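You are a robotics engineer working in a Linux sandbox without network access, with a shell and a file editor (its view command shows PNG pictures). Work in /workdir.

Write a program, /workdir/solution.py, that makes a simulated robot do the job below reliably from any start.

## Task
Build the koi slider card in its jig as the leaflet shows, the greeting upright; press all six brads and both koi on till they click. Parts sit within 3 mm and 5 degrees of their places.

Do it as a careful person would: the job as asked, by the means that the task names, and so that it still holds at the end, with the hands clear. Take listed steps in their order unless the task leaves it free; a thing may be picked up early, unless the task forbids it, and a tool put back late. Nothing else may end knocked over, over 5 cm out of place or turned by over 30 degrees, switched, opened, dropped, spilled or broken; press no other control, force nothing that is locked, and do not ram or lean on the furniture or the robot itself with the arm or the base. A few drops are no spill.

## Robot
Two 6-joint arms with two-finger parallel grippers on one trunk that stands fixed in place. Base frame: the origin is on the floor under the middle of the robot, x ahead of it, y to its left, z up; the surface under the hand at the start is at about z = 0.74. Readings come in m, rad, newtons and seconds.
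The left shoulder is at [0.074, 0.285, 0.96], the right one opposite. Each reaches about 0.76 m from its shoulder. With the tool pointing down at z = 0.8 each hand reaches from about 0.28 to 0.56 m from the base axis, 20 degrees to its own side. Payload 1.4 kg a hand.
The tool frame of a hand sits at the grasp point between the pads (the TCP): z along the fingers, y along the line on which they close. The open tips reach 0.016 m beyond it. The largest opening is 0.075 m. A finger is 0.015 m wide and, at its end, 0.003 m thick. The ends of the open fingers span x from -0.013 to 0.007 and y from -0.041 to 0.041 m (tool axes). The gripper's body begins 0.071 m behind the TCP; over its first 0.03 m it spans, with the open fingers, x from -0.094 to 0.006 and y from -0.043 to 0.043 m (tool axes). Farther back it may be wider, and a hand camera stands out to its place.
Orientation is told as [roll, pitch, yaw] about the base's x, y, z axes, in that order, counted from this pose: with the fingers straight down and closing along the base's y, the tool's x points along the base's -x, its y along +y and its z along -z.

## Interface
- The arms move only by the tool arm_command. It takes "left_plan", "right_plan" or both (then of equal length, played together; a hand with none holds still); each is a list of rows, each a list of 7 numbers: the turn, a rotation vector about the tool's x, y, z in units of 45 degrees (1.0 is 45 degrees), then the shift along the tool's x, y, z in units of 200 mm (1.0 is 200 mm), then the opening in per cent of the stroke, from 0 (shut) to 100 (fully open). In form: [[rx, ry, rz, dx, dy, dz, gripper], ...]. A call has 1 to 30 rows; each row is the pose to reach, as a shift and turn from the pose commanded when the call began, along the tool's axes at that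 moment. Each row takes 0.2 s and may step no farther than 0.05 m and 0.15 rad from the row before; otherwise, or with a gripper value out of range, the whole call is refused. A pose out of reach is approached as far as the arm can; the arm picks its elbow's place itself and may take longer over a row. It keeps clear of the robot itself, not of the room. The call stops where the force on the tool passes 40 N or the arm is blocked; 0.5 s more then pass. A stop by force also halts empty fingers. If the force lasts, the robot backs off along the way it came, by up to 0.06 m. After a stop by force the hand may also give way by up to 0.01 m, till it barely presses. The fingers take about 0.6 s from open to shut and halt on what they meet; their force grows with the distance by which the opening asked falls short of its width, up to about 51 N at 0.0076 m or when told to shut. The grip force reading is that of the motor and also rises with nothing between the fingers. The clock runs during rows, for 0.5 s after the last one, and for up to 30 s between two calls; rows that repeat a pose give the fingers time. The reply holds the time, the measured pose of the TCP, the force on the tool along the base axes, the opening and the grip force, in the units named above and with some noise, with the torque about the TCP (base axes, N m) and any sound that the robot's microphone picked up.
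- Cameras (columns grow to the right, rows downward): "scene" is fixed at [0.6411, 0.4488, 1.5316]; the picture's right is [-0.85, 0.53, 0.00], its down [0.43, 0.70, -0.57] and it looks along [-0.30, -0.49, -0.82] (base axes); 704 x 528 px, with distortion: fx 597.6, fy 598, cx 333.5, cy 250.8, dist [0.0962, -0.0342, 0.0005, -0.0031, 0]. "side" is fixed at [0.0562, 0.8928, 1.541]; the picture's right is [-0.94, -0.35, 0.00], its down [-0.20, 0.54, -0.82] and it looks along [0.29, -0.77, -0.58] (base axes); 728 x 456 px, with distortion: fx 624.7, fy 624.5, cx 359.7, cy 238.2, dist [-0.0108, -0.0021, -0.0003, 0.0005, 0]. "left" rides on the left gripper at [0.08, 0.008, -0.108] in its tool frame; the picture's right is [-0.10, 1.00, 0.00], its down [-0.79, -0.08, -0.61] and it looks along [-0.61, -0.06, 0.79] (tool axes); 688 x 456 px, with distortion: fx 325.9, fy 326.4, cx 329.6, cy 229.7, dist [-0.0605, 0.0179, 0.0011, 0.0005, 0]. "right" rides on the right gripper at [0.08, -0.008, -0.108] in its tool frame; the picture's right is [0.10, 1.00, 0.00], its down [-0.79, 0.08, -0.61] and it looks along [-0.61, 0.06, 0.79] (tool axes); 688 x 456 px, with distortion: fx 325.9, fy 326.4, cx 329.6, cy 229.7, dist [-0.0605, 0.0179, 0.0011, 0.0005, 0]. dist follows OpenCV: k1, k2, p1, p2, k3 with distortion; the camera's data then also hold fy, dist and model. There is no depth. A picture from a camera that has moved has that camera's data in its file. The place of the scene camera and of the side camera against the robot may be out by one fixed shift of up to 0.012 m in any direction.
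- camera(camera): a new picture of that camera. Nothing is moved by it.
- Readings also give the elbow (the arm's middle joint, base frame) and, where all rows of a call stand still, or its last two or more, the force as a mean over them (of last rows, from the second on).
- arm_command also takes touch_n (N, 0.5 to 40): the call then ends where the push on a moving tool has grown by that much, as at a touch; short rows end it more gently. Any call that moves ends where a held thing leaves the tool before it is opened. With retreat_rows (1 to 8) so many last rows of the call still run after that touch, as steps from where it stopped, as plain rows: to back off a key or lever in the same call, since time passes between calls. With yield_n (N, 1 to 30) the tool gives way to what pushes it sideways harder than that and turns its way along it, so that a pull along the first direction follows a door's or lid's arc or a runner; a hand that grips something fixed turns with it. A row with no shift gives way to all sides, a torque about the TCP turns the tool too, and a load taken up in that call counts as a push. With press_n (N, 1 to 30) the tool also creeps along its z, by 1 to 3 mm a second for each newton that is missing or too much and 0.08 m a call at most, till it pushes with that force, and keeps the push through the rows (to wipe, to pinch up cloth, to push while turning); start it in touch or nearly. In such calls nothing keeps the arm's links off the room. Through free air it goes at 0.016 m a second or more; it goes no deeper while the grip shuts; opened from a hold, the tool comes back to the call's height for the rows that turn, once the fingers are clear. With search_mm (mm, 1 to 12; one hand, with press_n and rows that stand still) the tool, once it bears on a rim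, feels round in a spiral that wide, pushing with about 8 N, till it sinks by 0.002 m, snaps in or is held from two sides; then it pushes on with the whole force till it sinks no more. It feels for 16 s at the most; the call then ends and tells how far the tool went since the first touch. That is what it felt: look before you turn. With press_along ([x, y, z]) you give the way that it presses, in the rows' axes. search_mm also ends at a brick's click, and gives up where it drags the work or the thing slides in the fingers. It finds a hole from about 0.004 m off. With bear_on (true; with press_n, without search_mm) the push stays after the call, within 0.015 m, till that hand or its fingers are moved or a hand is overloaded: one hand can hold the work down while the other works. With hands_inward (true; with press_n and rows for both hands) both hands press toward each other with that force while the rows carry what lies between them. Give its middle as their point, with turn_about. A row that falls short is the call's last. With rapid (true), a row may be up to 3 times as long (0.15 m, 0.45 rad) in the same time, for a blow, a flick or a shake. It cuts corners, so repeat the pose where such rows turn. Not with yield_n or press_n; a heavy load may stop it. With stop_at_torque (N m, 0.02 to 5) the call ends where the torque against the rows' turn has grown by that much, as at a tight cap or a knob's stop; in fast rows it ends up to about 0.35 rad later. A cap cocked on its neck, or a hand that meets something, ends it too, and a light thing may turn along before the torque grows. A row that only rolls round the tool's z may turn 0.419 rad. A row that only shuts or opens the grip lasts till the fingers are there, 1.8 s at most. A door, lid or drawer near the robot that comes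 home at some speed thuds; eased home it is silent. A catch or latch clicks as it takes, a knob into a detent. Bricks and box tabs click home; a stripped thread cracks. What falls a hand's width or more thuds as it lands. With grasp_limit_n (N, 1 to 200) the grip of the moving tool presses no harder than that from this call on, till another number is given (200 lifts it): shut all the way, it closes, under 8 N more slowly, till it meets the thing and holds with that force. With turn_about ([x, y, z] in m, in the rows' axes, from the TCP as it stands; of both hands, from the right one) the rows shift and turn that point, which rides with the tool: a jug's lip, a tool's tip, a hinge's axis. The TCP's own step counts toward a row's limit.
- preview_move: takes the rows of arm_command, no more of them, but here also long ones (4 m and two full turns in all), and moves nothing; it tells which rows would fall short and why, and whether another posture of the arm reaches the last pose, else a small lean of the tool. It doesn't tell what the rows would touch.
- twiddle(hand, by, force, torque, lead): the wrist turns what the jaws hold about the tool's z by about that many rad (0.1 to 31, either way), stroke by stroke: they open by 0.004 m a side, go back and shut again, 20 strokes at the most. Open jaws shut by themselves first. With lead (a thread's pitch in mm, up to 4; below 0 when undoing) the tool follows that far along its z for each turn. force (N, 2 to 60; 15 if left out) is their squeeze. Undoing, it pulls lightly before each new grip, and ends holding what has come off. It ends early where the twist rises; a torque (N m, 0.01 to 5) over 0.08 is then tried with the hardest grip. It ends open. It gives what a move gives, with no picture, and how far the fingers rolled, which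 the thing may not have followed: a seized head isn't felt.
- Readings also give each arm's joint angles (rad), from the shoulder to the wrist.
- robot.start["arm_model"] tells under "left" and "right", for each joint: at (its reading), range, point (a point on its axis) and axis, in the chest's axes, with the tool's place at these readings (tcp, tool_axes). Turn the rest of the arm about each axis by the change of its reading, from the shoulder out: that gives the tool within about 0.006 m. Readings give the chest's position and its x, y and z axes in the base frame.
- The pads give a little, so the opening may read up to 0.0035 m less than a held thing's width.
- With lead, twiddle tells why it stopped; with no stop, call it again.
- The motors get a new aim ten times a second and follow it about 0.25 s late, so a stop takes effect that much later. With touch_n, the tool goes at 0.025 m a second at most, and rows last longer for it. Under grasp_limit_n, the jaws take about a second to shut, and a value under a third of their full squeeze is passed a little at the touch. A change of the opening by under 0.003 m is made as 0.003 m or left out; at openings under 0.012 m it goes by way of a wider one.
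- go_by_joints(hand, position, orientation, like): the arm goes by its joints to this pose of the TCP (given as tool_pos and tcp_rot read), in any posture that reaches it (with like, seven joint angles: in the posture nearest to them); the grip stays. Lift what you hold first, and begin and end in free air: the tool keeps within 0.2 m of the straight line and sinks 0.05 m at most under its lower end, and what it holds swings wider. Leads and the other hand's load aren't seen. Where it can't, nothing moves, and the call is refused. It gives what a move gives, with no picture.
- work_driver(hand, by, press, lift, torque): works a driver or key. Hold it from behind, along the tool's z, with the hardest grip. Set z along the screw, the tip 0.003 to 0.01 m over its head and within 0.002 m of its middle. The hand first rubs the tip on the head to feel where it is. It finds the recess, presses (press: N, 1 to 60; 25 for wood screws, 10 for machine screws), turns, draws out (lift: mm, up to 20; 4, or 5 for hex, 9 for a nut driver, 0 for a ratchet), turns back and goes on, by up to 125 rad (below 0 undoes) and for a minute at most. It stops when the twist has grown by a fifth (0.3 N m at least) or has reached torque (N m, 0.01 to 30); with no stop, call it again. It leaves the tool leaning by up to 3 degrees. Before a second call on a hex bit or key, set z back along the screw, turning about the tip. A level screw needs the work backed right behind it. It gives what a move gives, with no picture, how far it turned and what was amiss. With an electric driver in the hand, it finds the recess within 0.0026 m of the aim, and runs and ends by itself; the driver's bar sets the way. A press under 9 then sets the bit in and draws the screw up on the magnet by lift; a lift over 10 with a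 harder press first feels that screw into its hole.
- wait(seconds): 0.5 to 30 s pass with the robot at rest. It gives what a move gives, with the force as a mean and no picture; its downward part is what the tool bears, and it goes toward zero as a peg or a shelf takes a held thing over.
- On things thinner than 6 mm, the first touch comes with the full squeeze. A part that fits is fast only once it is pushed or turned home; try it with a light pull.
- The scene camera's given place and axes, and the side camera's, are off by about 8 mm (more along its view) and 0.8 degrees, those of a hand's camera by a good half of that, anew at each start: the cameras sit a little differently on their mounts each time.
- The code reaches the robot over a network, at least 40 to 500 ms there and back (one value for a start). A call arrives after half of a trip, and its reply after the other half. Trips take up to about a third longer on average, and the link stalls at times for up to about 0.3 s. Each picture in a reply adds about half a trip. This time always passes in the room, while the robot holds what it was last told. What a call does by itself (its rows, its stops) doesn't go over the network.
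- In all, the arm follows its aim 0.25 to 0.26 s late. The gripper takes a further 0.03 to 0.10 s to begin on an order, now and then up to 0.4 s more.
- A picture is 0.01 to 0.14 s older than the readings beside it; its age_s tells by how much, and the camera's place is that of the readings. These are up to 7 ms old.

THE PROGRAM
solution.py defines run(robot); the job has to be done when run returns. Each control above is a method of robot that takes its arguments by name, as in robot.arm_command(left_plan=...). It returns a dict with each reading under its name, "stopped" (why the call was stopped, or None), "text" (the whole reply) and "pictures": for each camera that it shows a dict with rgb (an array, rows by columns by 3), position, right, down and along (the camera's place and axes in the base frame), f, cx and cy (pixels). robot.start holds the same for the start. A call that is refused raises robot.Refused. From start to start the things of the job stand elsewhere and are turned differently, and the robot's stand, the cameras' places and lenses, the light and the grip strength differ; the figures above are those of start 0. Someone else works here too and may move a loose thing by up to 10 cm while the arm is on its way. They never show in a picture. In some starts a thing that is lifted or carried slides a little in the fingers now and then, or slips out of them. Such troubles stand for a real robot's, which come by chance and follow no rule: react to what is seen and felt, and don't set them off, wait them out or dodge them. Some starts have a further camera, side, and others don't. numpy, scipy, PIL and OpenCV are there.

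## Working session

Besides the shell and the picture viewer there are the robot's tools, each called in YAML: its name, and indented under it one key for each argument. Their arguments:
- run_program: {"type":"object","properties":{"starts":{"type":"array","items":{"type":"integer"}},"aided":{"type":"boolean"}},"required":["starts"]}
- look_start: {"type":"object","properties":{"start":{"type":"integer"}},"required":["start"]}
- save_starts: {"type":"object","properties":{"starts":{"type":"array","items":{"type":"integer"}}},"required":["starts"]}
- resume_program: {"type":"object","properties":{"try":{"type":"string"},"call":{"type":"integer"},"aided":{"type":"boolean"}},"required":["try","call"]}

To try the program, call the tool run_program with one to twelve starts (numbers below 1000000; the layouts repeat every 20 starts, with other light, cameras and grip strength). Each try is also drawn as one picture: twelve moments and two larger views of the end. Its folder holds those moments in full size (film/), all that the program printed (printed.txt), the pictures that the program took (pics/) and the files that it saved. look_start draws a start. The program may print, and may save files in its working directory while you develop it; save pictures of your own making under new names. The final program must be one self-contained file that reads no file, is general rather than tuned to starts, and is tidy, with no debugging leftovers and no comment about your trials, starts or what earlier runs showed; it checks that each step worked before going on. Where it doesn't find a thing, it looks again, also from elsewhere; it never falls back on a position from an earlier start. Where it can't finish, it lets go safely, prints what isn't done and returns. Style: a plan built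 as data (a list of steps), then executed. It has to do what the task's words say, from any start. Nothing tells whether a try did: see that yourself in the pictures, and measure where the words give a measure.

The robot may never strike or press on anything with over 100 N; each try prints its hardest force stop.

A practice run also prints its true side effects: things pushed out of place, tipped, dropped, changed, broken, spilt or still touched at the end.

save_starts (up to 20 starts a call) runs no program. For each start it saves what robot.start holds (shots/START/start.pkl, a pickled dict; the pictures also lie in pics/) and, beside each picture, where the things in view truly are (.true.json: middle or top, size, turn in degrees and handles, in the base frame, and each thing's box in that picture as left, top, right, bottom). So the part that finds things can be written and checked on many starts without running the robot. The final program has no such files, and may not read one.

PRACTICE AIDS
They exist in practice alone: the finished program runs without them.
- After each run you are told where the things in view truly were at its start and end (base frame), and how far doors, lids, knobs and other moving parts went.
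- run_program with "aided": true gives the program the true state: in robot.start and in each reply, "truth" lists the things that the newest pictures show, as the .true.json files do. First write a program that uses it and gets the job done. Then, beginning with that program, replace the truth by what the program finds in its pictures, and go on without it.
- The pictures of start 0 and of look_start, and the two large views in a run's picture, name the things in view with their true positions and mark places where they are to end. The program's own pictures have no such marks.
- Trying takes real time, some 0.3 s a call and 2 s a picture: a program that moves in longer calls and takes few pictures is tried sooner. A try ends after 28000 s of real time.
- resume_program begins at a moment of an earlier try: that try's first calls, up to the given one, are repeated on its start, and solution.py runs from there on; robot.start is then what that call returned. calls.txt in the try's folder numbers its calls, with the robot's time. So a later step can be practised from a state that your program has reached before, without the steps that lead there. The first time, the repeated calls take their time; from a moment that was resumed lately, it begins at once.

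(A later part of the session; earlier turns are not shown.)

```bash
cd /workdir; ls; ls src tmp runs; wc -l src/*.py; cat src/build.py; cat src/a_geo.py src/b_shapes.py
```

```text
pics
runs
shots
solution.py
src
start0
tmp
runs:
002_start0
003_start14
004_start14
005_start2
006_start2
007_start2
008_start0
008_start2
008_start3
008_start8
009_start0
009_start6
010_start6
010_start9
011_start6
011_start9

src:
a_geo.py
b_shapes.py
build.py
c_view.py
d_arm.py
e_scene.py
f_plan.py
g_job.py
sub.py

tmp:
ba.py
ba14.pkl
base.py
cal.py
cal2.py
core.py
dev.py
fing.py
geo.py
geo2.py
kin.py
m1.png
m2.png
m3.png
mont.py
o1.txt
o2.txt
ov.py
reach.py
replay.py
shots
t1.py
t2.py
t3.py
views.py
vis.py
x_fing.py
x_job.py
x_survey.py
   56 src/a_geo.py
  164 src/b_shapes.py
    6 src/build.py
  216 src/c_view.py
  246 src/d_arm.py
  204 src/e_scene.py
   86 src/f_plan.py
  144 src/g_job.py
    6 src/sub.py
 1128 total
import sys,glob
def core(): return ''.join(open(f).read() for f in sorted(glob.glob('/workdir/src/[a-r]_*.py')))
if __name__=='__main__':
    s=core(); open('/workdir/tmp/core.py','w').write(s)
    for f in sys.argv[1:]: s+='\n\n'+open(f).read()
    open('/workdir/solution.py','w').write(s)
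"""Builds the koi slider card in its jig.

Lengths are in mm. The board's frame has its origin on the board under the middle of the card,
x away from the robot, y to its left and z up. Poses are 4 x 4 matrices.
"""
import itertools
from dataclasses import dataclass

import cv2
import numpy as np
from scipy.spatial.transform import Rotation


# ---------------------------------------------------------------- frames

def turn(vector):
    vector = np.asarray(vector, float)
    return Rotation.from_rotvec(vector.reshape(-1, 3)).as_matrix().reshape(vector.shape + (3,))


def frame(place=(0, 0, 0), vector=(0, 0, 0)):
    pose = np.eye(4)
    pose[:3, :3], pose[:3, 3] = turn(vector), place
    return pose


def put(pose, points):
    return np.asarray(points, float) @ pose[:3, :3].T + pose[:3, 3]


def gap(a, b):
    """The shift and turn, along the outer axes, that take the poses a to the poses b."""
    between = b[..., :3, :3] @ np.swapaxes(a[..., :3, :3], -1, -2)
    vector = Rotation.from_matrix(between.reshape(-1, 3, 3)).as_rotvec()
    return np.concatenate([b[..., :3, 3] - a[..., :3, 3], vector.reshape(between.shape[:-1])], -1)


def moved(pose, step):
    """The pose shifted by step[:3] and, if given, turned about its own origin by step[3:]."""
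    new = pose.copy()
    new[:3, 3] += step[:3]
    if len(step) == 6:
        new[:3, :3] = turn(step[3:]) @ pose[:3, :3]
    return new


def raised(pose, height):
    return moved(pose, (0, 0, height))


def spread(*sigmas):
    return np.diag(np.square(np.hstack(sigmas)))


inv, norm = np.linalg.inv, np.linalg.norm


# ---------------------------------------------------------------- shapes
# A shape is a list of convex solids, each a pair of its corners and its colour.

COLOURS = dict(table=(130, 137, 133), wood=(190, 165, 110), white=(226, 231, 214),
               blue=(68, 110, 179), teal=(59, 177, 175), mint=(150, 215, 172),
               amber=(248, 194, 120), black=(46, 49, 47), hole=(30, 30, 25), green=(76, 148, 65),
               orange=(222, 112, 45), peach=(225, 190, 135), shade=(125, 115, 90),
               gold=(150, 110, 30), finger=(52, 53, 49))
TABLE_HEIGHT = 740
BOARD_X, BOARD_Y, BOARD_THICK = (-210, 100), (-360, 360), 9
CARD_TOP, RAIL_TOP, PIN_TOP = 3, 10, 19
LEAFLET_FOOT, LEAFLET_SLOPE = 132, 0.45
ROWS = dict(far=44, middle=0, near=-44)
LANES = dict(far=22, near=-22)
PIN_Y = dict(left=74, right=-74)


def prism(outline, low, high):
    return np.array([(x, y, z) for z in (low, high) for x, y in outline], float)


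def block(xs, ys, low, high):
    return prism(list(itertools.product(xs, ys)), low, high)


def ring(radius, x=0, y=0):
    angle = np.arange(24) * np.pi / 12
    return np.c_[x + radius * np.cos(angle), y + radius * np.sin(angle)]


def lathe(profile, x=0, y=0):
    return np.vstack([np.c_[ring(radius, x, y), np.full(24, z)] for radius, z in profile])


def punched(solids, top):
    return solids + [(lathe([(2.4, top + 0.01)], 0, y), 'hole') for y in PIN_Y.values()]


def band(colour, near, far):
    ends = [(block((-21, 21), (24.5 * s, 89 * s), 0, 3), colour) for s in (-1, 1)]
    return punched(ends + [(block((near, far), (-25, 25), 0, 3), colour)], 3)


def banner():
    halves = [[(0, -83.5), (10 * s, -87), (10 * s, 87), (0, 83.5)] for s in (-1, 1)]
    return punched([(prism(half, 0, 3), 'white') for half in halves], 3)


def koi():
    """Its origin is under the middle of its socket; its head points along -y."""
    body = np.array([(0.8, -22.2), (3.8, -20), (5.6, -17), (6.7, -13), (6.9, -8), (6.3, -3), (5.1, 3), (3.5, 9),
                     (1.2, 18.2), (-1.9, 18.2), (-3.8, 14), (-5.1, 9), (-6, 3), (-5.9, -3), (-5.4, -8),
                     (-4.5, -13), (-3.2, -17), (-1.7, -20)])
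    solids = [(prism(body, 9, 9.01), 'orange'), (prism(body * 1.03, 6, 9), 'peach'),
              (lathe([(7.5, 0), (7.5, 5.9)]), 'shade'),
              (prism(ring(1) * (3.1, 3.7) + (1.3, -7.5), 9, 9.02), 'white'),
              (prism(ring(1) * (2.5, 3.2) + (-1.1, 4.5), 9, 9.02), 'white')]
    for s in (-1, 1):
        tail = [(0, 16), (2.8 * s, 16.3), (7 * s, 22), (8.9 * s, 28.7), (0, 25.3)]
        fin = [(6 * s, -2), (11.8 * s, -0.8), (10.7 * s, -8), (6 * s, -10.5)]
        solids += [(prism(tail, 6, 8.9), 'peach'), (prism(fin, 6, 8.9), 'peach')]
    return solids


def card():
    top = CARD_TOP
    solids = [(block((-69, 69), (-92, 92), 0, top), 'white')]
    for x, colour in zip(ROWS.values(), ('mint', 'teal', 'blue')):
        solids.append((block((x - 12, x + 12), (-88, 88), top, top + 0.01), colour))
    for x in LANES.values():
        solids.append((prism(np.vstack([ring(8, x, 23), ring(8, x, -23)]), top, top + 0.01), 'amber'))
    return solids


def jig():
    """The board with all that is fixed on it."""
    solids = [(block(BOARD_X, BOARD_Y, -BOARD_THICK, 0), 'wood')] + card()
    for s, t in itertools.product((-1, 1), repeat=2):
        solids += [(block((50 * s, 79 * s), (92.5 * t, 101 * t), 0, 7), 'wood'),
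                   (block((69.5 * s, 79 * s), (71 * t, 101 * t), 0, 7), 'wood'),
                   (block((14 * s, 30 * s), (34.5 * t, 41 * t), CARD_TOP, 6.9), 'white')]
    for xs, y in (((-41, 89), -290), ((-41, 89), -200), ((-195, 90), 200), ((-195, 90), 290)):
        solids.append((block(xs, (y - 4, y + 4), 0, RAIL_TOP), 'wood'))
    for x, y in itertools.product((-90, -160), (-190, -290)):
        solids.append((lathe([(11, 0), (11, 8)], x, y), 'wood'))
    for x, y in itertools.product(ROWS.values(), PIN_Y.values()):
        for low, high in ((CARD_TOP, 6.9), (6.9, 9.9), (9.9, 12.9)):
            solids.append((lathe([(2, low), (2, high)], x, y), 'gold'))
        solids.append((lathe([(2, 12.9), (2, 16), (0.6, PIN_TOP)], x, y), 'gold'))
    return solids


SHAPES = {
    'strip': punched([(block((-8, 8), (-85, 85), 0, 4), 'black')], 4),
    'mint band': band('mint', -15.3, 21),
    'teal band': band('teal', -15.3, 15.3),
    'blue band': band('blue', -21, 15.3),
    'banner': banner(),
    'lily pad': [(lathe([(16.8, 0), (16.8, 3)]), 'green'), (lathe([(2.5, 3.01)]), 'hole')],
    'slider': [(lathe([(13, 0), (13, 3)]), 'white'), (lathe([(5, 3), (5, 6.9)]), 'white'),
               (lathe([(5, 6.9), (5, 13)]), 'white')],
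    'brad': [(lathe([(7, 0), (7, 6), (6, 8.5), (3.5, 10.4), (1, 11)]), 'gold')],
    'koi': koi(),
}

# Cuts through a finger in the tool's frame: z; x of the camera's side and of the flank;
# y of the outer face and of the flank's inner edge, both counted from the pad.
FINGER = np.array([(16, 5.4, -3.7, 2, 0), (15.06, 7.06, -5.43, 2.52, 0), (0.9, 6.77, -17.72, 5.24, 0),
                   (-11.45, 6.96, -28.85, 7.31, 0.77), (-28.8, 7.25, -42.4, 14.21, 1.4),
                   (-49, 7.22, -66, 22.74, 2), (-66, 9, -93, 28, 2.5)])
BODY = [(block((-94, 8), (-45, 45), -100, -66), 'finger')]


def fingers(opening):
    cuts = [[(near, 0, z), (near, outer, z), (flank, max(outer, inner), z), (flank, inner, z)]
            for z, near, flank, outer, inner in FINGER]
    return [((np.array(a + b) + (0, opening / 2, 0)) * (1, s, 1), 'finger')
            for a, b in zip(cuts, cuts[1:]) for s in (-1, 1)]


def hand_points(opening):
    """Points all over the fingers, the gripper's body and its camera, in the tool's frame."""
    levels = np.r_[16, 15, 13:-12:-3, -16:-67:-10]
    near, flank, outer = (np.interp(-levels, -FINGER[:, 0], FINGER[:, i]) for i in (1, 2, 3))
    points = [(x, s * (opening / 2 + y), z) for z, a, b, thick in zip(levels, near, flank, outer)
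              for x in np.linspace(a, b, 6) for y in (0, thick) for s in (-1, 1)]
    points += itertools.product(np.linspace(-94, 10, 5), (-45, 0, 45), (-70, -100))
    return np.array(points + list(itertools.product((65, 95), (-30, 0, 30), (-100, -140))), float)


@dataclass(eq=False)
class Thing:
    kind: str
    solids: list
    pose: np.ndarray
    seen: int = 0

    def corners(self):
        return put(self.pose, np.vstack([corners for corners, _ in self.solids]))


class Relief:
    """How high things stand over each mm of the table, widened by a margin."""
    CORNER = np.array([-450, -600])

    def __init__(self, things, margin=0):
        self.cells = np.full((1200, 800), -BOARD_THICK, np.float32)
        solids = [put(thing.pose, corners) for thing in things for corners, _ in thing.solids]
        for corners in sorted(solids, key=lambda corners: corners[:, 2].max()):
            flat = ((corners[:, :2] - self.CORNER) * 16).astype(np.int32)
            cv2.fillConvexPoly(self.cells, cv2.convexHull(flat), corners[:, 2].max(), shift=4)
        self.cells = cv2.dilate(self.cells, cv2.getStructuringElement(cv2.MORPH_ELLIPSE, (2 * margin + 1,) * 2))

    def at(self, points):
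        index = np.clip(np.rint(points[..., :2] - self.CORNER).astype(int), 0, (799, 1199))
        return self.cells[index[..., 1], index[..., 0]]

    def room(self, poses, points):
        """How far these points clear everything at each pose, the leaning leaflet included."""
        points = np.einsum('nij,kj->nki', poses[:, :3, :3], points) + poses[:, None, :3, 3]
        leaflet = (points[..., 0] - LEAFLET_FOOT) / LEAFLET_SLOPE - BOARD_THICK
        return (points[..., 2] - np.maximum(self.at(points), leaflet)).min(1)
```

```bash
cd /workdir; cat src/c_view.py
```

```text
# ---------------------------------------------------------------- pictures

def colour_gap(a, b):
    """How far apart two colours are, squared; brightness counts for less than hue."""
    d = np.log(a + 12) - np.log(b + 12)
    mean = d.mean(-1)
    return ((d - mean[..., None]) ** 2).sum(-1) / 0.16 ** 2 + (mean / 0.5) ** 2


def stencil(solids, names, yaw, grain, half):
    """A turned shape from above: each cell holds the number of its colour among the names."""
    cells = np.zeros((2 * half + 1,) * 2, np.uint8)
    for corners, colour in sorted(solids, key=lambda solid: solid[0][:, 2].max()):
        if colour in names:
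            flat = (put(frame(vector=(0, 0, yaw)), corners)[:, :2] / grain + half) * 16
            cv2.fillConvexPoly(cells, cv2.convexHull(flat.astype(np.int32)), names.index(colour) + 1, shift=4)
    return cells


@dataclass
class Fit:
    pose: np.ndarray
    information: np.ndarray
    seen: int
    support: float


class View:
    """A picture, freed of distortion, with its camera's pose in the board's frame."""
    MARGIN, NEAR = 20, 15

    def __init__(self, picture):
        self.focal = np.array([picture['f'], picture.get('fy', picture['f'])])
        self.centre = np.array([picture['cx'], picture['cy']]) + self.MARGIN
        lens = np.diag([*self.focal, 1.0])
        ideal = lens.copy()
        lens[:2, 2], ideal[:2, 2] = self.centre - self.MARGIN, self.centre
        rows, columns = picture['rgb'].shape[:2]
        u, v = cv2.initUndistortRectifyMap(
            lens, np.array(picture.get('dist', [0] * 5), float), None, ideal,
            (columns + 2 * self.MARGIN, rows + 2 * self.MARGIN), cv2.CV_32FC1)
        smooth = cv2.GaussianBlur(picture['rgb'].astype(np.float32), (0, 0), 0.7)
        self.image = cv2.remap(smooth, u, v, cv2.INTER_CUBIC, borderMode=cv2.BORDER_REPLICATE).clip(0)
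        self.hidden = (u < 1) | (v < 1) | (u > columns - 2) | (v > rows - 2)
        self.pose = frame(np.array(picture['position']) * 1000, Rotation.from_matrix(
            np.array([picture['right'], picture['down'], picture['along']]).T).as_rotvec())

    def pixels(self, local):
        return local[..., :2] / np.maximum(local[..., 2:], 1) * self.focal + self.centre

    def project(self, points):
        return self.pixels(put(inv(self.pose), points))

    def sample(self, layer, pixels, mode=cv2.INTER_NEAREST):
        pixels = pixels.astype(np.float32)
        return cv2.remap(layer, pixels[..., 0], pixels[..., 1], mode, borderMode=cv2.BORDER_REPLICATE)

    def outline(self, local):
        """The corners on the outline of a convex solid, all in the camera's frame."""
        front = local[:, 2] > self.NEAR
        if not front.any():
            return local[:0]
        if not front.all():
            a, b = local[front][:, None], local[~front][None]
            cut = a + (b - a) * (a[..., 2:] - self.NEAR) / (a[..., 2:] - b[..., 2:])
            local = np.vstack([local[front], cut.reshape(-1, 3)])
        return local[cv2.convexHull(self.pixels(local).astype(np.float32), returnPoints=False)[:, 0]]

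    def draw(self, things):
        """The number of the solid that each pixel should show, and these solids, lowest first."""
        solids = [(put(thing.pose, corners), colour, thing)
                  for thing in things for corners, colour in thing.solids]
        solids.sort(key=lambda solid: solid[0][:, 2].max())
        numbers, drawn, to_camera = np.zeros(self.hidden.shape, np.uint8), [], inv(self.pose)
        for corners, colour, thing in solids:
            outline = self.outline(put(to_camera, corners))
            if len(outline) > 2:
                drawn.append((outline, colour, thing))
                cv2.fillConvexPoly(numbers, (self.pixels(outline) * 16).astype(np.int32), len(drawn), shift=4)
        colours = np.array([COLOURS['table']] + [COLOURS[solid[1]] for solid in drawn], np.float32)
        return numbers, drawn, colours

    def hide(self, thing):
        self.hidden |= cv2.dilate(self.draw([thing])[0], np.ones((5, 5))) > 0

    def balance(self, things):
        """Scales the colours so that the board has its known colour."""
        numbers, _, colours = self.draw(things)
        wood = (colours == COLOURS['wood']).all(1)[numbers] & ~self.hidden
        if wood.sum() > 3000:
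            self.image *= np.float32(COLOURS['wood']) / np.median(self.image[wood], 0)

    def edges(self, things, wanted):
        """Points on the visible outlines of the wanted things, their normals and both colours."""
        numbers, drawn, colours = self.draw(things)
        points, normals, own = [np.zeros((0, 3))], [np.zeros((0, 2))], []
        for number, (a, _, thing) in enumerate(drawn, 1):
            if thing in wanted:
                b = np.roll(a, -1, 0)
                length = norm(b - a, axis=1)
                ends, step = np.cumsum(length), np.clip(length.sum() / 60, 1, 5)
                at = np.arange(step / 2, ends[-1], step)
                k = np.searchsorted(ends, at)
                points.append(b[k] - (b - a)[k] * ((ends[k] - at) / length[k])[:, None])
                along = (self.pixels(b) - self.pixels(a))[k]
                normals.append(along[:, ::-1] * (1, -1) / norm(along, axis=1)[:, None])
                own += [number] * len(k)
        points, normals, own = np.vstack(points), np.vstack(normals), np.array(own, int)
        if not len(own):
            return points, normals, points, points
        probes = self.pixels(points)[:, None] + normals[:, None] * np.array([-3, -1.5, 2, 3.5])[:, None]
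        there = self.sample(numbers, probes)
        inner, outer = colours[own], colours[there[:, 3]]
        keep = ((there[:, 0] == own) & (there[:, 1] == own) & (there[:, 2] == there[:, 3])
                & (there[:, 3] < own) & (colour_gap(inner, outer) > 1.5) & (norm(points, axis=1) < 520)
                & ~self.sample(self.hidden.view(np.uint8), probes).any(1))
        return put(self.pose, points[keep]), normals[keep], inner[keep], outer[keep]

    def seek(self, pixels, normals, inner, outer, reach):
        """How far along its normal each edge lies in the picture; nan where there is none."""
        along = np.arange(-reach - 3, reach + 3.01, 0.5)
        profile = self.sample(self.image, pixels[:, None] + normals[:, None] * along[:, None],
                              cv2.INTER_CUBIC).clip(0)
        unit = inner / norm(inner, axis=1)[:, None]
        hue = outer - unit * (outer * unit).sum(1)[:, None]
        by_hue = (norm(hue, axis=1) > 25) & (np.minimum(inner.sum(1), outer.sum(1)) > 200)
        way = np.where(by_hue[:, None], hue, outer - inner)
        level = np.einsum('ijk,ik->ij', profile, way / norm(way, axis=1)[:, None])
        slope, along = (level[:, 2:] - level[:, :-2])[:, 4:-4], along[5:-5]
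        unknown = (outer == COLOURS['table']).all(1)[:, None]
        unlike = (colour_gap(profile[:, :-10], inner[:, None])
                  + colour_gap(profile[:, 10:], outer[:, None]) * ~unknown)
        score = slope * np.exp(-0.15 * unlike - 0.5 * (along / reach) ** 2)
        peak = (slope[:, 1:-1] >= slope[:, :-2]) & (slope[:, 1:-1] > slope[:, 2:])
        k, i = (score[:, 1:-1] * peak).argmax(1) + 1, np.arange(len(pixels))
        before, at, after = slope[i, k - 1], slope[i, k], slope[i, k + 1]
        offset = along[k] + 0.25 * (before - after) / np.minimum(before - 2 * at + after, -1e-6)
        return np.where(peak[i, k - 1] & (score[i, k] > 2), offset, np.nan)

    def fit(self, things, wanted, mover, doubt, reaches, prior=None):
        """Moves the mover (a thing or this view) till the wanted things' edges match the picture."""
        prior = mover.pose if prior is None else prior
        weight, sign = inv(doubt), -1 if mover is self else 1
        fit = Fit(mover.pose, np.zeros((6, 6)), 0, 0.0)
        for reach in reaches:
            points, normals, inner, outer = self.edges(things, wanted)
            if len(points) < 6:
                return Fit(mover.pose, np.zeros((6, 6)), len(points), 0.0)
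            pixels = self.project(points)
            offset = self.seek(pixels, normals, inner, outer, reach)
            found = ~np.isnan(offset)
            normals, goal = normals[found], (pixels + normals * offset[:, None])[found]
            own = put(inv(mover.pose), points[found])
            for scale in np.geomspace(reach / 2, max(reach / 6, 0.5), 5):
                where = points[found] if mover is self else put(mover.pose, own)
                local = put(inv(self.pose), where)
                error = ((self.pixels(local) - goal) * normals).sum(1)
                flat = normals * self.focal / local[:, 2:]
                slope = np.c_[flat, -(flat * local[:, :2]).sum(1) / local[:, 2]] @ self.pose[:3, :3].T
                slope = sign * np.c_[slope, np.cross(where - mover.pose[:3, 3], slope)]
                weighted = slope.T / (1 + (error / scale) ** 2) / (2 * scale) ** 2
                information = weighted @ slope
                step = np.linalg.solve(information + weight, weight @ gap(mover.pose, prior) - weighted @ error)
                mover.pose = moved(mover.pose, step)
            fit = Fit(mover.pose, information, len(points), (np.abs(error) < 1.2).sum() / len(points))
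        return fit

    def plan_view(self, area, height, grain):
        """A grid on a level plane: its x and y, its pixels, their colours and which are in sight."""
        xs, ys = (np.arange(low, high, grain) for low, high in area)
        pixels = self.project(np.stack(np.broadcast_arrays(xs, ys[:, None], height), -1))
        return (xs, ys, pixels, self.sample(self.image, pixels, cv2.INTER_LINEAR),
                self.sample(self.hidden.view(np.uint8), pixels) == 0)

    def find_card(self, area, yaws):
        """How well and where the bare card matches best, whatever the light."""
        def hues(colours):
            logs = np.log(np.float32(colours) + 12)
            return logs - 0.7 * logs.mean(-1, keepdims=True)
        xs, ys, _, seen, visible = self.plan_view(area, CARD_TOP, 3)
        seen[~visible] = np.median(seen[visible], 0) if visible.any() else 0
        names, half, hits = ['white', 'mint', 'teal', 'blue', 'amber'], 42, []
        palette = hues([COLOURS[name] for name in ['wood'] + names])
        for yaw in yaws:
            score = cv2.matchTemplate(hues(seen), palette[stencil(card(), names, yaw, 3, half)], cv2.TM_CCOEFF_NORMED)
            _, best, _, (i, j) = cv2.minMaxLoc(score * visible[half:-half, half:-half])
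            hits.append((best, frame((xs[i + half], ys[j + half], 0), (0, 0, yaw))))
        return max(hits, key=lambda hit: hit[0])

    def spot(self, solids, known, height, area, yaws, grain):
        """Poses at which a level shape explains the picture better than the known things, best first."""
        corners = np.vstack([corners for corners, _ in solids])
        xs, ys, pixels, seen, visible = self.plan_view(area, height + corners[:, 2].mean(), grain)
        numbers, _, colours = self.draw(known)
        expected = colours[self.sample(numbers, pixels)]
        unexplained = np.minimum(colour_gap(seen, expected), 8)
        names = list(dict.fromkeys(colour for _, colour in solids if colour not in ('hole', 'shade', 'peach')))
        evidence = []
        for colour in np.float32([COLOURS[name] for name in names]):
            gain = unexplained - np.minimum(colour_gap(seen, colour), 8)
            evidence.append(np.clip(gain / np.clip(colour_gap(expected, colour), 1.5, 5), -1, 1) * visible)
        half, scores = int((norm(corners[:, :2], axis=1).max() + 8) / grain), []
        for yaw in yaws:
            shape = stencil(solids, names, yaw, grain, half)
            inner, outer = (cv2.dilate(shape, np.ones((2 * int(mm / grain) + 1,) * 2)) > 0 for mm in (3, 7))
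            around = np.float32(outer & ~inner)
            score = -cv2.filter2D(evidence[0].clip(0), -1, around / around.sum())
            for number, layer in enumerate(evidence, 1):
                score += cv2.filter2D(layer, -1, np.float32(shape == number) / np.count_nonzero(shape))
            scores.append(score)
        best, which = np.max(scores, 0), np.argmax(scores, 0)
        peaks = np.argwhere((best == cv2.dilate(best, np.ones((int(14 / grain),) * 2))) & (best > 0.25))
        return [frame((xs[i], ys[j], height), (0, 0, yaws[which[j, i]]))
                for j, i in sorted(peaks, key=lambda peak: -best[tuple(peak)])[:10]]
```

```bash
cd /workdir; cat src/d_arm.py
```

```text
# ---------------------------------------------------------------- arms

DOWN = np.diag([-1.0, 1.0, -1.0, 1.0])
STROKE = 75


class Trouble(Exception):
    """A step did not go as planned."""


def tool_pose(place, yaw=0.0, lean=0.0, roll=0.0):
    """Fingers down; lean turns about their closing line (camera down if above 0), roll across it."""
    return frame(place, (0, 0, yaw)) @ frame(vector=(roll, 0, 0)) @ frame(vector=(0, -lean, 0)) @ DOWN


class Arm:
    """One arm: learns from its camera where its tool truly is, and moves the tool there."""
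    # How far the arm may differ from its model: joint zeros, sag under load, stand, tool mount.
    FAULTS = np.r_[[0.03] * 6, [0.01] * 6, 25, 25, 8, 0.03, 0.03, 0.05, [2] * 3, [0.01] * 3]
    SCATTER = spread([0.4] * 3, [0.0018] * 3)
    LINK_WEIGHTS = np.array([0, 12, 10, 4.5, 4, 7]) / 1000

    def __init__(self, robot, side):
        self.robot, self.side, self.reply = robot, side, robot.start
        model = robot.start['arm_model'][side]
        chest = frame(np.array(robot.start['chest position']) * 1000,
                      Rotation.from_matrix(np.array(robot.start['chest axes']).T).as_rotvec())
        self.joints = [i for i, (low, high) in enumerate(model['range']) if high > low]
        self.zero, self.limits, axes, points = (
            np.array(model[key])[self.joints] for key in ('at', 'range', 'axis', 'point'))
        self.limits = self.limits + (0.03, -0.03)
        self.limits[2, 0] = 0.38
        self.axes = axes / norm(axes, axis=1)[:, None] @ chest[:3, :3].T
        self.points = put(chest, points * 1000)
        self.tool_at_zero = chest @ frame(np.array(model['tcp']) * 1000,
                                          Rotation.from_matrix(np.array(model['tool_axes']).T).as_rotvec())
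        self.stand, self.local = frame((0, 0, -TABLE_HEIGHT - BOARD_THICK)), np.eye(4)
        self.faults, self.fault_doubt, self.records = np.zeros(24), np.eye(24), []
        self.nominal_eye = inv(self.reading) @ View(robot.start['pictures'][side]).pose
        self.eye, self.eyes = self.nominal_eye, []
        self.command, self.trim, self.opening = self.reading, np.zeros(6), self.width

    # Readings

    @property
    def reading(self):
        return frame(np.array(self.reply[self.side + '_tool_pos']) * 1000,
                     Rotation.from_euler('xyz', self.reply[self.side + '_tcp_rot']).as_rotvec()) @ DOWN

    @property
    def width(self):
        return self.reply[self.side + '_width'] * 1000

    @property
    def angles(self):
        rough = np.array(self.reply[self.side + '_joint angles'])[self.joints]
        return self.solve(self.reading[None], rough, self.nominal)[0][0]

    @property
    def tool(self):
        return self.true(self.angles[None])[0][0]

    def hand(self):
        return Thing('hand', fingers(self.width) + BODY, self.tool)

    # Kinematics, each for a batch of postures

    def nominal(self, angles):
        """The tool's pose and the joints' axes and points, as the robot reckons them."""
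        pose, axes, points = np.eye(4), [], []
        for axis, point, angle in zip(self.axes, self.points, (angles - self.zero).T):
            link = np.tile(np.eye(4), (len(angles), 1, 1))
            link[:, :3, :3] = turn(angle[:, None] * axis)
            link[:, :3, 3] = point - link[:, :3, :3] @ point
            pose = pose @ link
            axes.append(pose[:, :3, :3] @ axis)
            points.append(pose[:, :3, :3] @ point + pose[:, :3, 3])
        return pose @ self.tool_at_zero, np.stack(axes, 1), np.stack(points, 1)

    def modelled(self, angles, faults):
        """The same in the board's frame, for an arm with these faults."""
        zeros, sag, stand, mount = (faults * self.FAULTS).reshape(4, 6)
        tool, axes, points = self.nominal(angles)
        middles = (points + np.concatenate([points[:, 1:], tool[:, None, :3, 3]], 1)) / 2
        levers = np.cross(middles[:, None] - points[:, :, None], (0, 0, -1))
        loads = np.einsum('njkc,njc,jk->nj', levers, axes, np.triu(np.ones((6, 6))) * self.LINK_WEIGHTS)
        tool, axes, points = self.nominal(angles + zeros + sag * loads)
        stand = frame(stand[:3], stand[3:]) @ self.stand
        return stand @ tool @ frame(mount[:3], mount[3:]), axes @ stand[:3, :3].T, put(stand, points)

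    def true(self, angles):
        tool, axes, points = self.modelled(angles, self.faults)
        return self.local @ tool, axes, points

    def solve(self, goals, start, model, margin=0.0):
        """The joint angles for these tool poses, and which of the poses they reach."""
        angles, scale = np.broadcast_to(start, (len(goals), 6)), np.array([1, 1, 1, 200, 200, 200])
        for _ in range(30):
            tool, axes, points = model(angles)
            error = gap(tool, goals) * scale
            if np.abs(error).max() < 0.01:
                break
            slope = np.concatenate([np.cross(axes, tool[:, None, :3, 3] - points), axes], 2) * scale
            step = np.linalg.solve(slope @ slope.transpose(0, 2, 1) + 10 * np.eye(6), slope @ error[..., None])[..., 0]
            step /= np.maximum(1, np.abs(step).max(1, keepdims=True) / 0.3)
            angles = np.clip(angles + step, *(self.limits + (margin, -margin)).T)
        return angles, norm(error, axis=1) < 0.1

    def postures(self, goals, margin=0.06):
        """Elbow-up joint angles for true tool poses, and which of the poses are in reach."""
        goals = np.asarray(goals)
        local = inv(self.stand) @ goals
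        away = local[:, :3, 3] - self.points[0]
        bearing = np.arctan2(away[:, 1], away[:, 0])
        roll = (bearing - np.arctan2(local[:, 0, 1] * -1, local[:, 1, 1]) + np.pi) % (2 * np.pi) - np.pi
        start = np.tile([0, 0.7, 1.3, 0.9, np.pi / 2, 0], (len(goals), 1))
        start[:, [0, 5]] = np.c_[bearing, np.clip(roll, -2, 2)] * np.sign(self.axes[0, 2])
        return self.solve(goals, start, self.true, margin)

    # Learning from pictures

    def camera_slopes(self, angles):
        cameras = self.modelled(angles, self.faults)[0] @ self.eye
        slopes = [gap(cameras, self.modelled(angles, self.faults + nudge)[0] @ self.eye) / 1e-3
                  for nudge in np.eye(24) * 1e-3]
        return cameras, np.stack(slopes, 2)

    def camera_doubt(self):
        slope = self.camera_slopes(self.angles[None])[1][0]
        return slope @ self.fault_doubt @ slope.T + self.SCATTER

    def learn(self, fit):
        """Refits the arm's faults to all camera poses found so far, the given one included."""
        weight = fit.information @ inv(np.eye(6) + self.SCATTER @ fit.information)
        self.records.append((self.angles, fit.pose, weight))
        angles, found, weights = map(np.array, zip(*self.records))
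        for _ in range(3 if len(self.records) < 8 else 1):
            cameras, slopes = self.camera_slopes(angles)
            errors = gap(cameras, found)
            misfit = np.einsum('ni,nij,nj->n', errors, weights, errors)
            trust = np.where(np.arange(len(errors)) < len(errors) - 1, 1 / (1 + misfit / 30), 1)
            weighted = slopes.transpose(0, 2, 1) @ weights * trust[:, None, None]
            self.fault_doubt = inv((weighted @ slopes).sum(0) + np.eye(24))
            self.faults = self.faults + self.fault_doubt @ (np.einsum('nij,nj->i', weighted, errors) - self.faults)
        self.local = fit.pose @ inv(self.modelled(angles[-1:], self.faults)[0][0] @ self.eye)

    def picture(self):
        view = View(self.robot.camera(camera=self.side)['pictures'][self.side])
        view.pose = self.tool @ self.eye
        return view

    def sight_fingers(self, view):
        """Refines the camera's place on the hand from the outline of the open fingers."""
        hand, nominal = self.hand(), self.tool @ self.nominal_eye
        tips = Thing('tips', hand.solids[:10], hand.pose)
        hand.solids = hand.solids[10:]
        fit = view.fit([tips, hand], [tips], view, spread([4.5] * 3, [0.005] * 3), (25, 15, 8, 4, 3), nominal)
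        if fit.seen > 80 and fit.support > 0.6:
            self.eyes.append(gap(self.nominal_eye, inv(hand.pose) @ fit.pose))
            self.eye = moved(self.nominal_eye, np.median(self.eyes, 0))
        view.pose = hand.pose @ self.eye

    # Moving

    def play(self, poses, **options):
        """Sends nominal tool poses as rows; a call that is cut short is trouble."""
        for first in range(0, len(poses), 30):
            steps = gap(np.eye(4), inv(self.command) @ np.array(poses[first:first + 30]))
            rows = [[*(step[3:] / (np.pi / 4)), *(step[:3] / 200), 100 * min(self.opening / STROKE, 1)]
                    for step in steps]
            self.reply = self.robot.arm_command(**{self.side + '_plan': np.array(rows).tolist()}, **options)
            self.command = poses[first:first + 30][-1]
            if self.reply['stopped'] or 'out of reach' in self.reply['text']:
                self.command, self.trim = self.reading, np.zeros(6)
                raise Trouble(f"the {self.side} arm was stopped ({self.reply['stopped'] or 'out of reach'})")

    def aim(self, goals, start):
        angles, reached = self.solve(np.array(goals), start, self.true)
        if not reached.all():
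            raise Trouble(f'out of the {self.side} arm\'s reach')
        return [moved(pose, self.trim) for pose in self.nominal(angles)[0]]

    def move(self, goal, pace=15, **options):
        """Takes the tool straight to a true pose, by pace mm a row."""
        end = self.aim([goal], self.angles)[0]
        step = gap(self.command, end)
        count = int(max(norm(step[:3]) / pace, norm(step[3:]) / 0.12)) + 1
        self.play([moved(self.command, step * (i + 1) / count) for i in range(count)], **options)

    def travel(self, goal):
        """Takes the tool to a true pose by way of the joints; its height and tilt change evenly."""
        self.local = np.eye(4)
        (last,), reached = self.postures([goal], 0)
        if not reached.all():
            raise Trouble(f'out of the {self.side} arm\'s reach')
        first = self.angles
        share = np.linspace(0, 1, 81)
        angles = first + share[:, None] * (last - first)
        poses = self.true(angles)[0]
        poses[:, 2, 3] = np.interp(share, (0, 1), poses[[0, -1], 2, 3])
        up = poses[0, 2, :3] + share[:, None] * (poses[-1, 2, :3] - poses[0, 2, :3])
        up = np.einsum('nij,nj->ni', poses[:, :3, :3], up / norm(up, axis=1)[:, None])
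        poses[:, :3, :3] = turn(np.cross(up, (0, 0, 1))) @ poses[:, :3, :3]
        poses = self.nominal(self.solve(poses, angles, self.true)[0])[0]
        poses = [moved(pose, (1 - part) * gap(poses[0], self.command) + part * self.trim)
                 for pose, part in zip(poses, share)]
        rows = [poses[0]]
        for pose, after in zip(poses[1:], poses[2:]):
            step = gap(rows[-1], after)
            if norm(step[:3]) > 35 or norm(step[3:]) > 0.13:
                rows.append(pose)
        self.play(rows[1:] + poses[-1:])

    def miss(self, goal):
        return gap(self.tool, goal)

    def correct(self, miss):
        self.trim = self.trim + (miss.reshape(2, 3) @ self.stand[:3, :3]).ravel()

    def lower(self, goal, step, within):
        """Creeps down to a true pose in free air, steering out the joints' lag as it goes."""
        height = -self.miss(goal)[2]
        for _ in range(int(max(height, 0) / step) + 8):
            height = max(height - step, 0)
            self.move(raised(goal, height), pace=step / 2)
            miss = self.miss(raised(goal, height))
            if not height and norm(miss[:2]) + 60 * abs(miss[5]) < within and abs(miss[2]) < 0.7:
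                return True
            self.correct(miss * (0.7, 0.7, 0.7, 0.5, 0.5, 0.7))
        return False

    def sink(self, goal, depth):
        """Lowers the tool to a true pose, or till it trails its aim by depth mm. Gives what is left."""
        height = -self.miss(goal)[2]
        while True:
            height -= 2
            self.move(raised(goal, height), pace=1.1)
            left = -self.miss(goal)[2]
            if left < 1 or left - height > depth:
                return left

    def grip(self, opening, **options):
        self.opening = opening
        self.play([self.command], **options)
```

```bash
cd /workdir; cat src/e_scene.py
```

```text
# ---------------------------------------------------------------- finding things

@dataclass(frozen=True)
class Kind:
    count: int
    width: float                 # across which it is gripped
    turns: float                 # the turn after which it looks the same; 0 if round
    heights: tuple               # at which it may lie
    tips: tuple                  # how far over its underside the fingertips may end, best first
    offsets: tuple = (0,)        # where along its length it may be gripped
    drop: float = 0.0            # how far over its seat it may be let go


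LOW, RACKED = (0, -BOARD_THICK), (RAIL_TOP, 0, -BOARD_THICK)
ALONG, BESIDE_NOTCH = (0, -15, 15, -29, 29, -45, 45, -60, 60), (-29, 29, -45, 45, -60, 60)
KINDS = {
    'strip': Kind(3, 16, np.pi, RACKED, (-1, 0.8), ALONG, 9),
    'mint band': Kind(1, 42, 2 * np.pi, RACKED, (-1, 0.6), BESIDE_NOTCH, 6.5),
    'teal band': Kind(1, 42, np.pi, RACKED, (-1, 0.6), BESIDE_NOTCH, 6.5),
    'blue band': Kind(1, 42, 2 * np.pi, RACKED, (-1, 0.6), BESIDE_NOTCH, 6.5),
    'banner': Kind(1, 20, np.pi, RACKED, (-1, 0.6), ALONG, 3.5),
    'lily pad': Kind(2, 33.6, 0, RACKED, (-1, 0.6), drop=3.5),
    'koi': Kind(2, 23.6, 2 * np.pi, (8,) + LOW, (4, 5), (-4,)),
    'slider': Kind(2, 10, 0, LOW, (5.5,)),
    'brad': Kind(6, 14, 0, LOW, (1.5,)),
}
WORK_AREA = ((BOARD_X[0] - 120, BOARD_X[1] + 60), (BOARD_Y[0] - 120, BOARD_Y[1] + 120))
LEVEL = spread(20, 20, 0.3, 0.002, 0.002, 0.3)
# Tool poses from which the left hand looks the board over: x, y, z, yaw, lean. The right mirrors them.
SURVEY = [(-60, 60, 190, 0, 0), (-130, 230, 170, 0, 0.2), (-40, 320, 130, 0, -0.25),
          (-40, 260, 150, 1.57, 0), (-40, 110, 130, 1.57, 0.3), (0, 20, 70, 1.57, -0.3),
          (-40, 90, 130, -1.57, -0.3), (0, -20, 70, -1.57, 0.3), (-150, 60, 70, -0.8, 0), (20, 60, 70, 0, -0.4)]


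class Scene:
    """What lies where on the board, as the hands' cameras have shown it."""

    def __init__(self, robot):
        self.robot = robot
        self.arms = [Arm(robot, 'left'), Arm(robot, 'right')]
        self.jig = Thing('jig', jig(), np.eye(4))
        self.loose, self.built = [], []
        self.held, self.in_hand, self.working, self.located = None, None, None, False

    @property
    def things(self):
        return [self.jig] + self.built + self.loose

    def park(self, arm):
        """Draws the arm in, over its end of the board or in front of its shoulder."""
        sign = 1 if arm.side == 'left' else -1
        aside = sign * put(inv(arm.stand), (0, 380 * sign, 0))[1] if self.located else 0
        self.rise(arm, 110)
        arm.travel(arm.stand @ tool_pose((230, np.clip(aside, 300, 440) * sign, TABLE_HEIGHT + 250)))

    def rise(self, arm, height):
        """Lifts the tool straight up to this height, or as near to it as the arm reaches."""
        tool = arm.tool
        goals = np.array([raised(tool, lift) for lift in np.arange(height - tool[2, 3], 2, -10)])
        if len(goals):
            reached = arm.solve(goals, arm.angles, arm.true)[1]
            if reached.any():
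                arm.move(goals[reached][0])

    def use(self, arm):
        if self.working not in (arm, None):
            self.park(self.working)
        self.working = arm

    def find_board(self):
        """Finds the card roughly; if the first pictures miss it, again with the arms drawn in."""
        pictures = self.robot.start['pictures']
        for _ in range(3):
            hits = []
            for picture in pictures.values():
                view = View(picture)
                view.pose = self.arms[0].stand @ view.pose
                hits.append(view.find_card(((50, 950), (-650, 650)), np.radians(np.arange(-40, 41, 4))))
            score, pose = max(hits, key=lambda hit: hit[0])
            self.located = score > 0.6
            for arm in self.arms:
                if self.located:
                    arm.stand = inv(pose) @ arm.stand
                self.park(arm)
            if self.located:
                return
            pictures = {name: self.robot.camera(camera=name)['pictures'][name] for name in pictures}
        raise Trouble('the base card is not in sight')

    def look(self, arm):
        """Takes a picture with the hand's camera and finds that camera's pose from it."""
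        view = arm.picture()
        if arm.width > STROKE - 1 and len(arm.eyes) < 9:
            arm.sight_fingers(view)
        view.hide(arm.hand())
        expected, doubt = view.pose, arm.camera_doubt()
        if not arm.records:
            score, pose = view.find_card(((-220, 220), (-220, 220)), np.radians(np.arange(-12, 13, 2)))
            if score < 0.45:
                return None
            view.pose = inv(pose) @ view.pose
        self.follow_hand(arm)
        view.balance(self.things)
        unsure = 8 * np.sqrt(np.trace(doubt[:3, :3]))
        fit = view.fit(self.things, [self.jig] + self.built, view, doubt,
                       [reach for reach in (25, 15, 9, 5) if reach < unsure] + [4, 3], expected)
        if fit.seen > 30 and fit.support > 0.5:
            arm.learn(fit)
        elif unsure > 20:
            return None
        else:
            view.pose = expected
        self.follow_hand(arm)
        return view

    def follow_hand(self, arm):
        if self.held:
            self.held.pose = arm.tool @ self.in_hand

    def others(self, part):
        return [thing for thing in self.things if thing is not part]

    def fit_part(self, view, part, doubt, reaches):
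        if not KINDS[part.kind].turns:
            doubt = doubt * np.outer(*[(1, 1, 1, 1, 1, 0.001)] * 2)
        return view.fit(self.others(part) + [part], [part], part, doubt, reaches)

    def measure(self, view, part, relief):
        """Fits a level part to the picture at each height where something bears it; keeps the best."""
        start, best = part.pose, Fit(part.pose, np.zeros((6, 6)), 0, 0.0)
        footprint = np.linspace(0, 0.8, 25)[:, None, None] * put(inv(start), part.corners())
        ray = put(start, (0, 0, 3)) - view.pose[:3, 3]
        heights = {*KINDS[part.kind].heights, round(float(relief.at(put(start, footprint)).max()))}
        for height in sorted(heights, key=lambda height: abs(height - start[2, 3])):
            part.pose = moved(start, ray * (height - start[2, 3]) / ray[2])
            fit = self.fit_part(view, part, LEVEL, (12, 6, 3, 3))
            under = relief.at(put(part.pose, footprint))
            borne = np.abs(under - height).min() < 2.5 and under.max() < height + 2.5
            if not borne:
                fit.support *= 0.7
            if fit.support * fit.seen / (fit.seen + 5) >= best.support * best.seen / (best.seen + 5) * 1.05:
                best = fit
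            if borne and fit.support > 0.9:
                break
        part.pose = best.pose
        return best

    @staticmethod
    def sure(fit):
        return (fit.seen >= 25 and fit.support > 0.65
                and np.linalg.eigvalsh(inv(inv(fit.information + inv(LEVEL))[:2, :2]))[0] > 2)

    def missing(self):
        kinds = [thing.kind for thing in self.things]
        return [name for name, kind in KINDS.items() if kinds.count(name) < kind.count]

    def update(self, view):
        """Measures the loose parts anew, forgets those that are gone and adds those not known yet."""
        for part in [part for part in self.loose if part is not self.held]:
            seen = len(view.edges(self.things, [part])[0])
            if seen >= max(25, 0.5 * part.seen):
                before = part.pose
                fit = self.measure(view, part, Relief(self.others(part)))
                if self.sure(fit):
                    part.seen = fit.seen
                else:
                    part.pose = before
                    if fit.support < 0.4 and seen >= 35:
                        self.loose.remove(part)
        for name in self.missing():
            kind = KINDS[name]
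            long = np.ptp(np.vstack([corners for corners, _ in SHAPES[name]])[:, 1]) > 100
            yaws = np.arange(0, kind.turns + 0.01, np.radians(5 if long else 15))
            for pose in view.spot(SHAPES[name], self.things, kind.heights[0], WORK_AREA, yaws, 2.5 if long else 1.5):
                part = Thing(name, SHAPES[name], pose)
                fit = self.measure(view, part, Relief(self.things))
                if self.sure(fit) and name in self.missing() and not any(
                        other.kind == name and norm(view.project(other.pose[:3, 3]) - view.project(part.pose[:3, 3])) < 14
                        for other in self.things):
                    part.seen = fit.seen
                    self.loose.append(part)

    def viewpoint(self, arm, x, y, z, yaw, lean):
        """The survey's pose, drawn in towards the shoulder as far as the arm needs."""
        sign = 1 if arm.side == 'left' else -1
        pose = tool_pose((x, y * sign, z), yaw * sign, lean)
        inward = (put(arm.stand, arm.points[0] + (230, 0, 0)) - pose[:3, 3]) * (1, 1, 0)
        goals = [moved(pose, inward * share) for share in np.linspace(0, 1, 11)]
        reached = arm.postures(goals)[1]
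        return goals[reached.argmax()] if reached.any() else None

    def survey(self):
        for arm in self.arms:
            self.use(arm)
            arm.grip(STROKE)
            for station in SURVEY:
                goal = self.viewpoint(arm, *station)
                if goal is not None:
                    arm.travel(goal)
                    view = self.look(arm)
                    if view and len(arm.records) > 1:
                        self.update(view)
```

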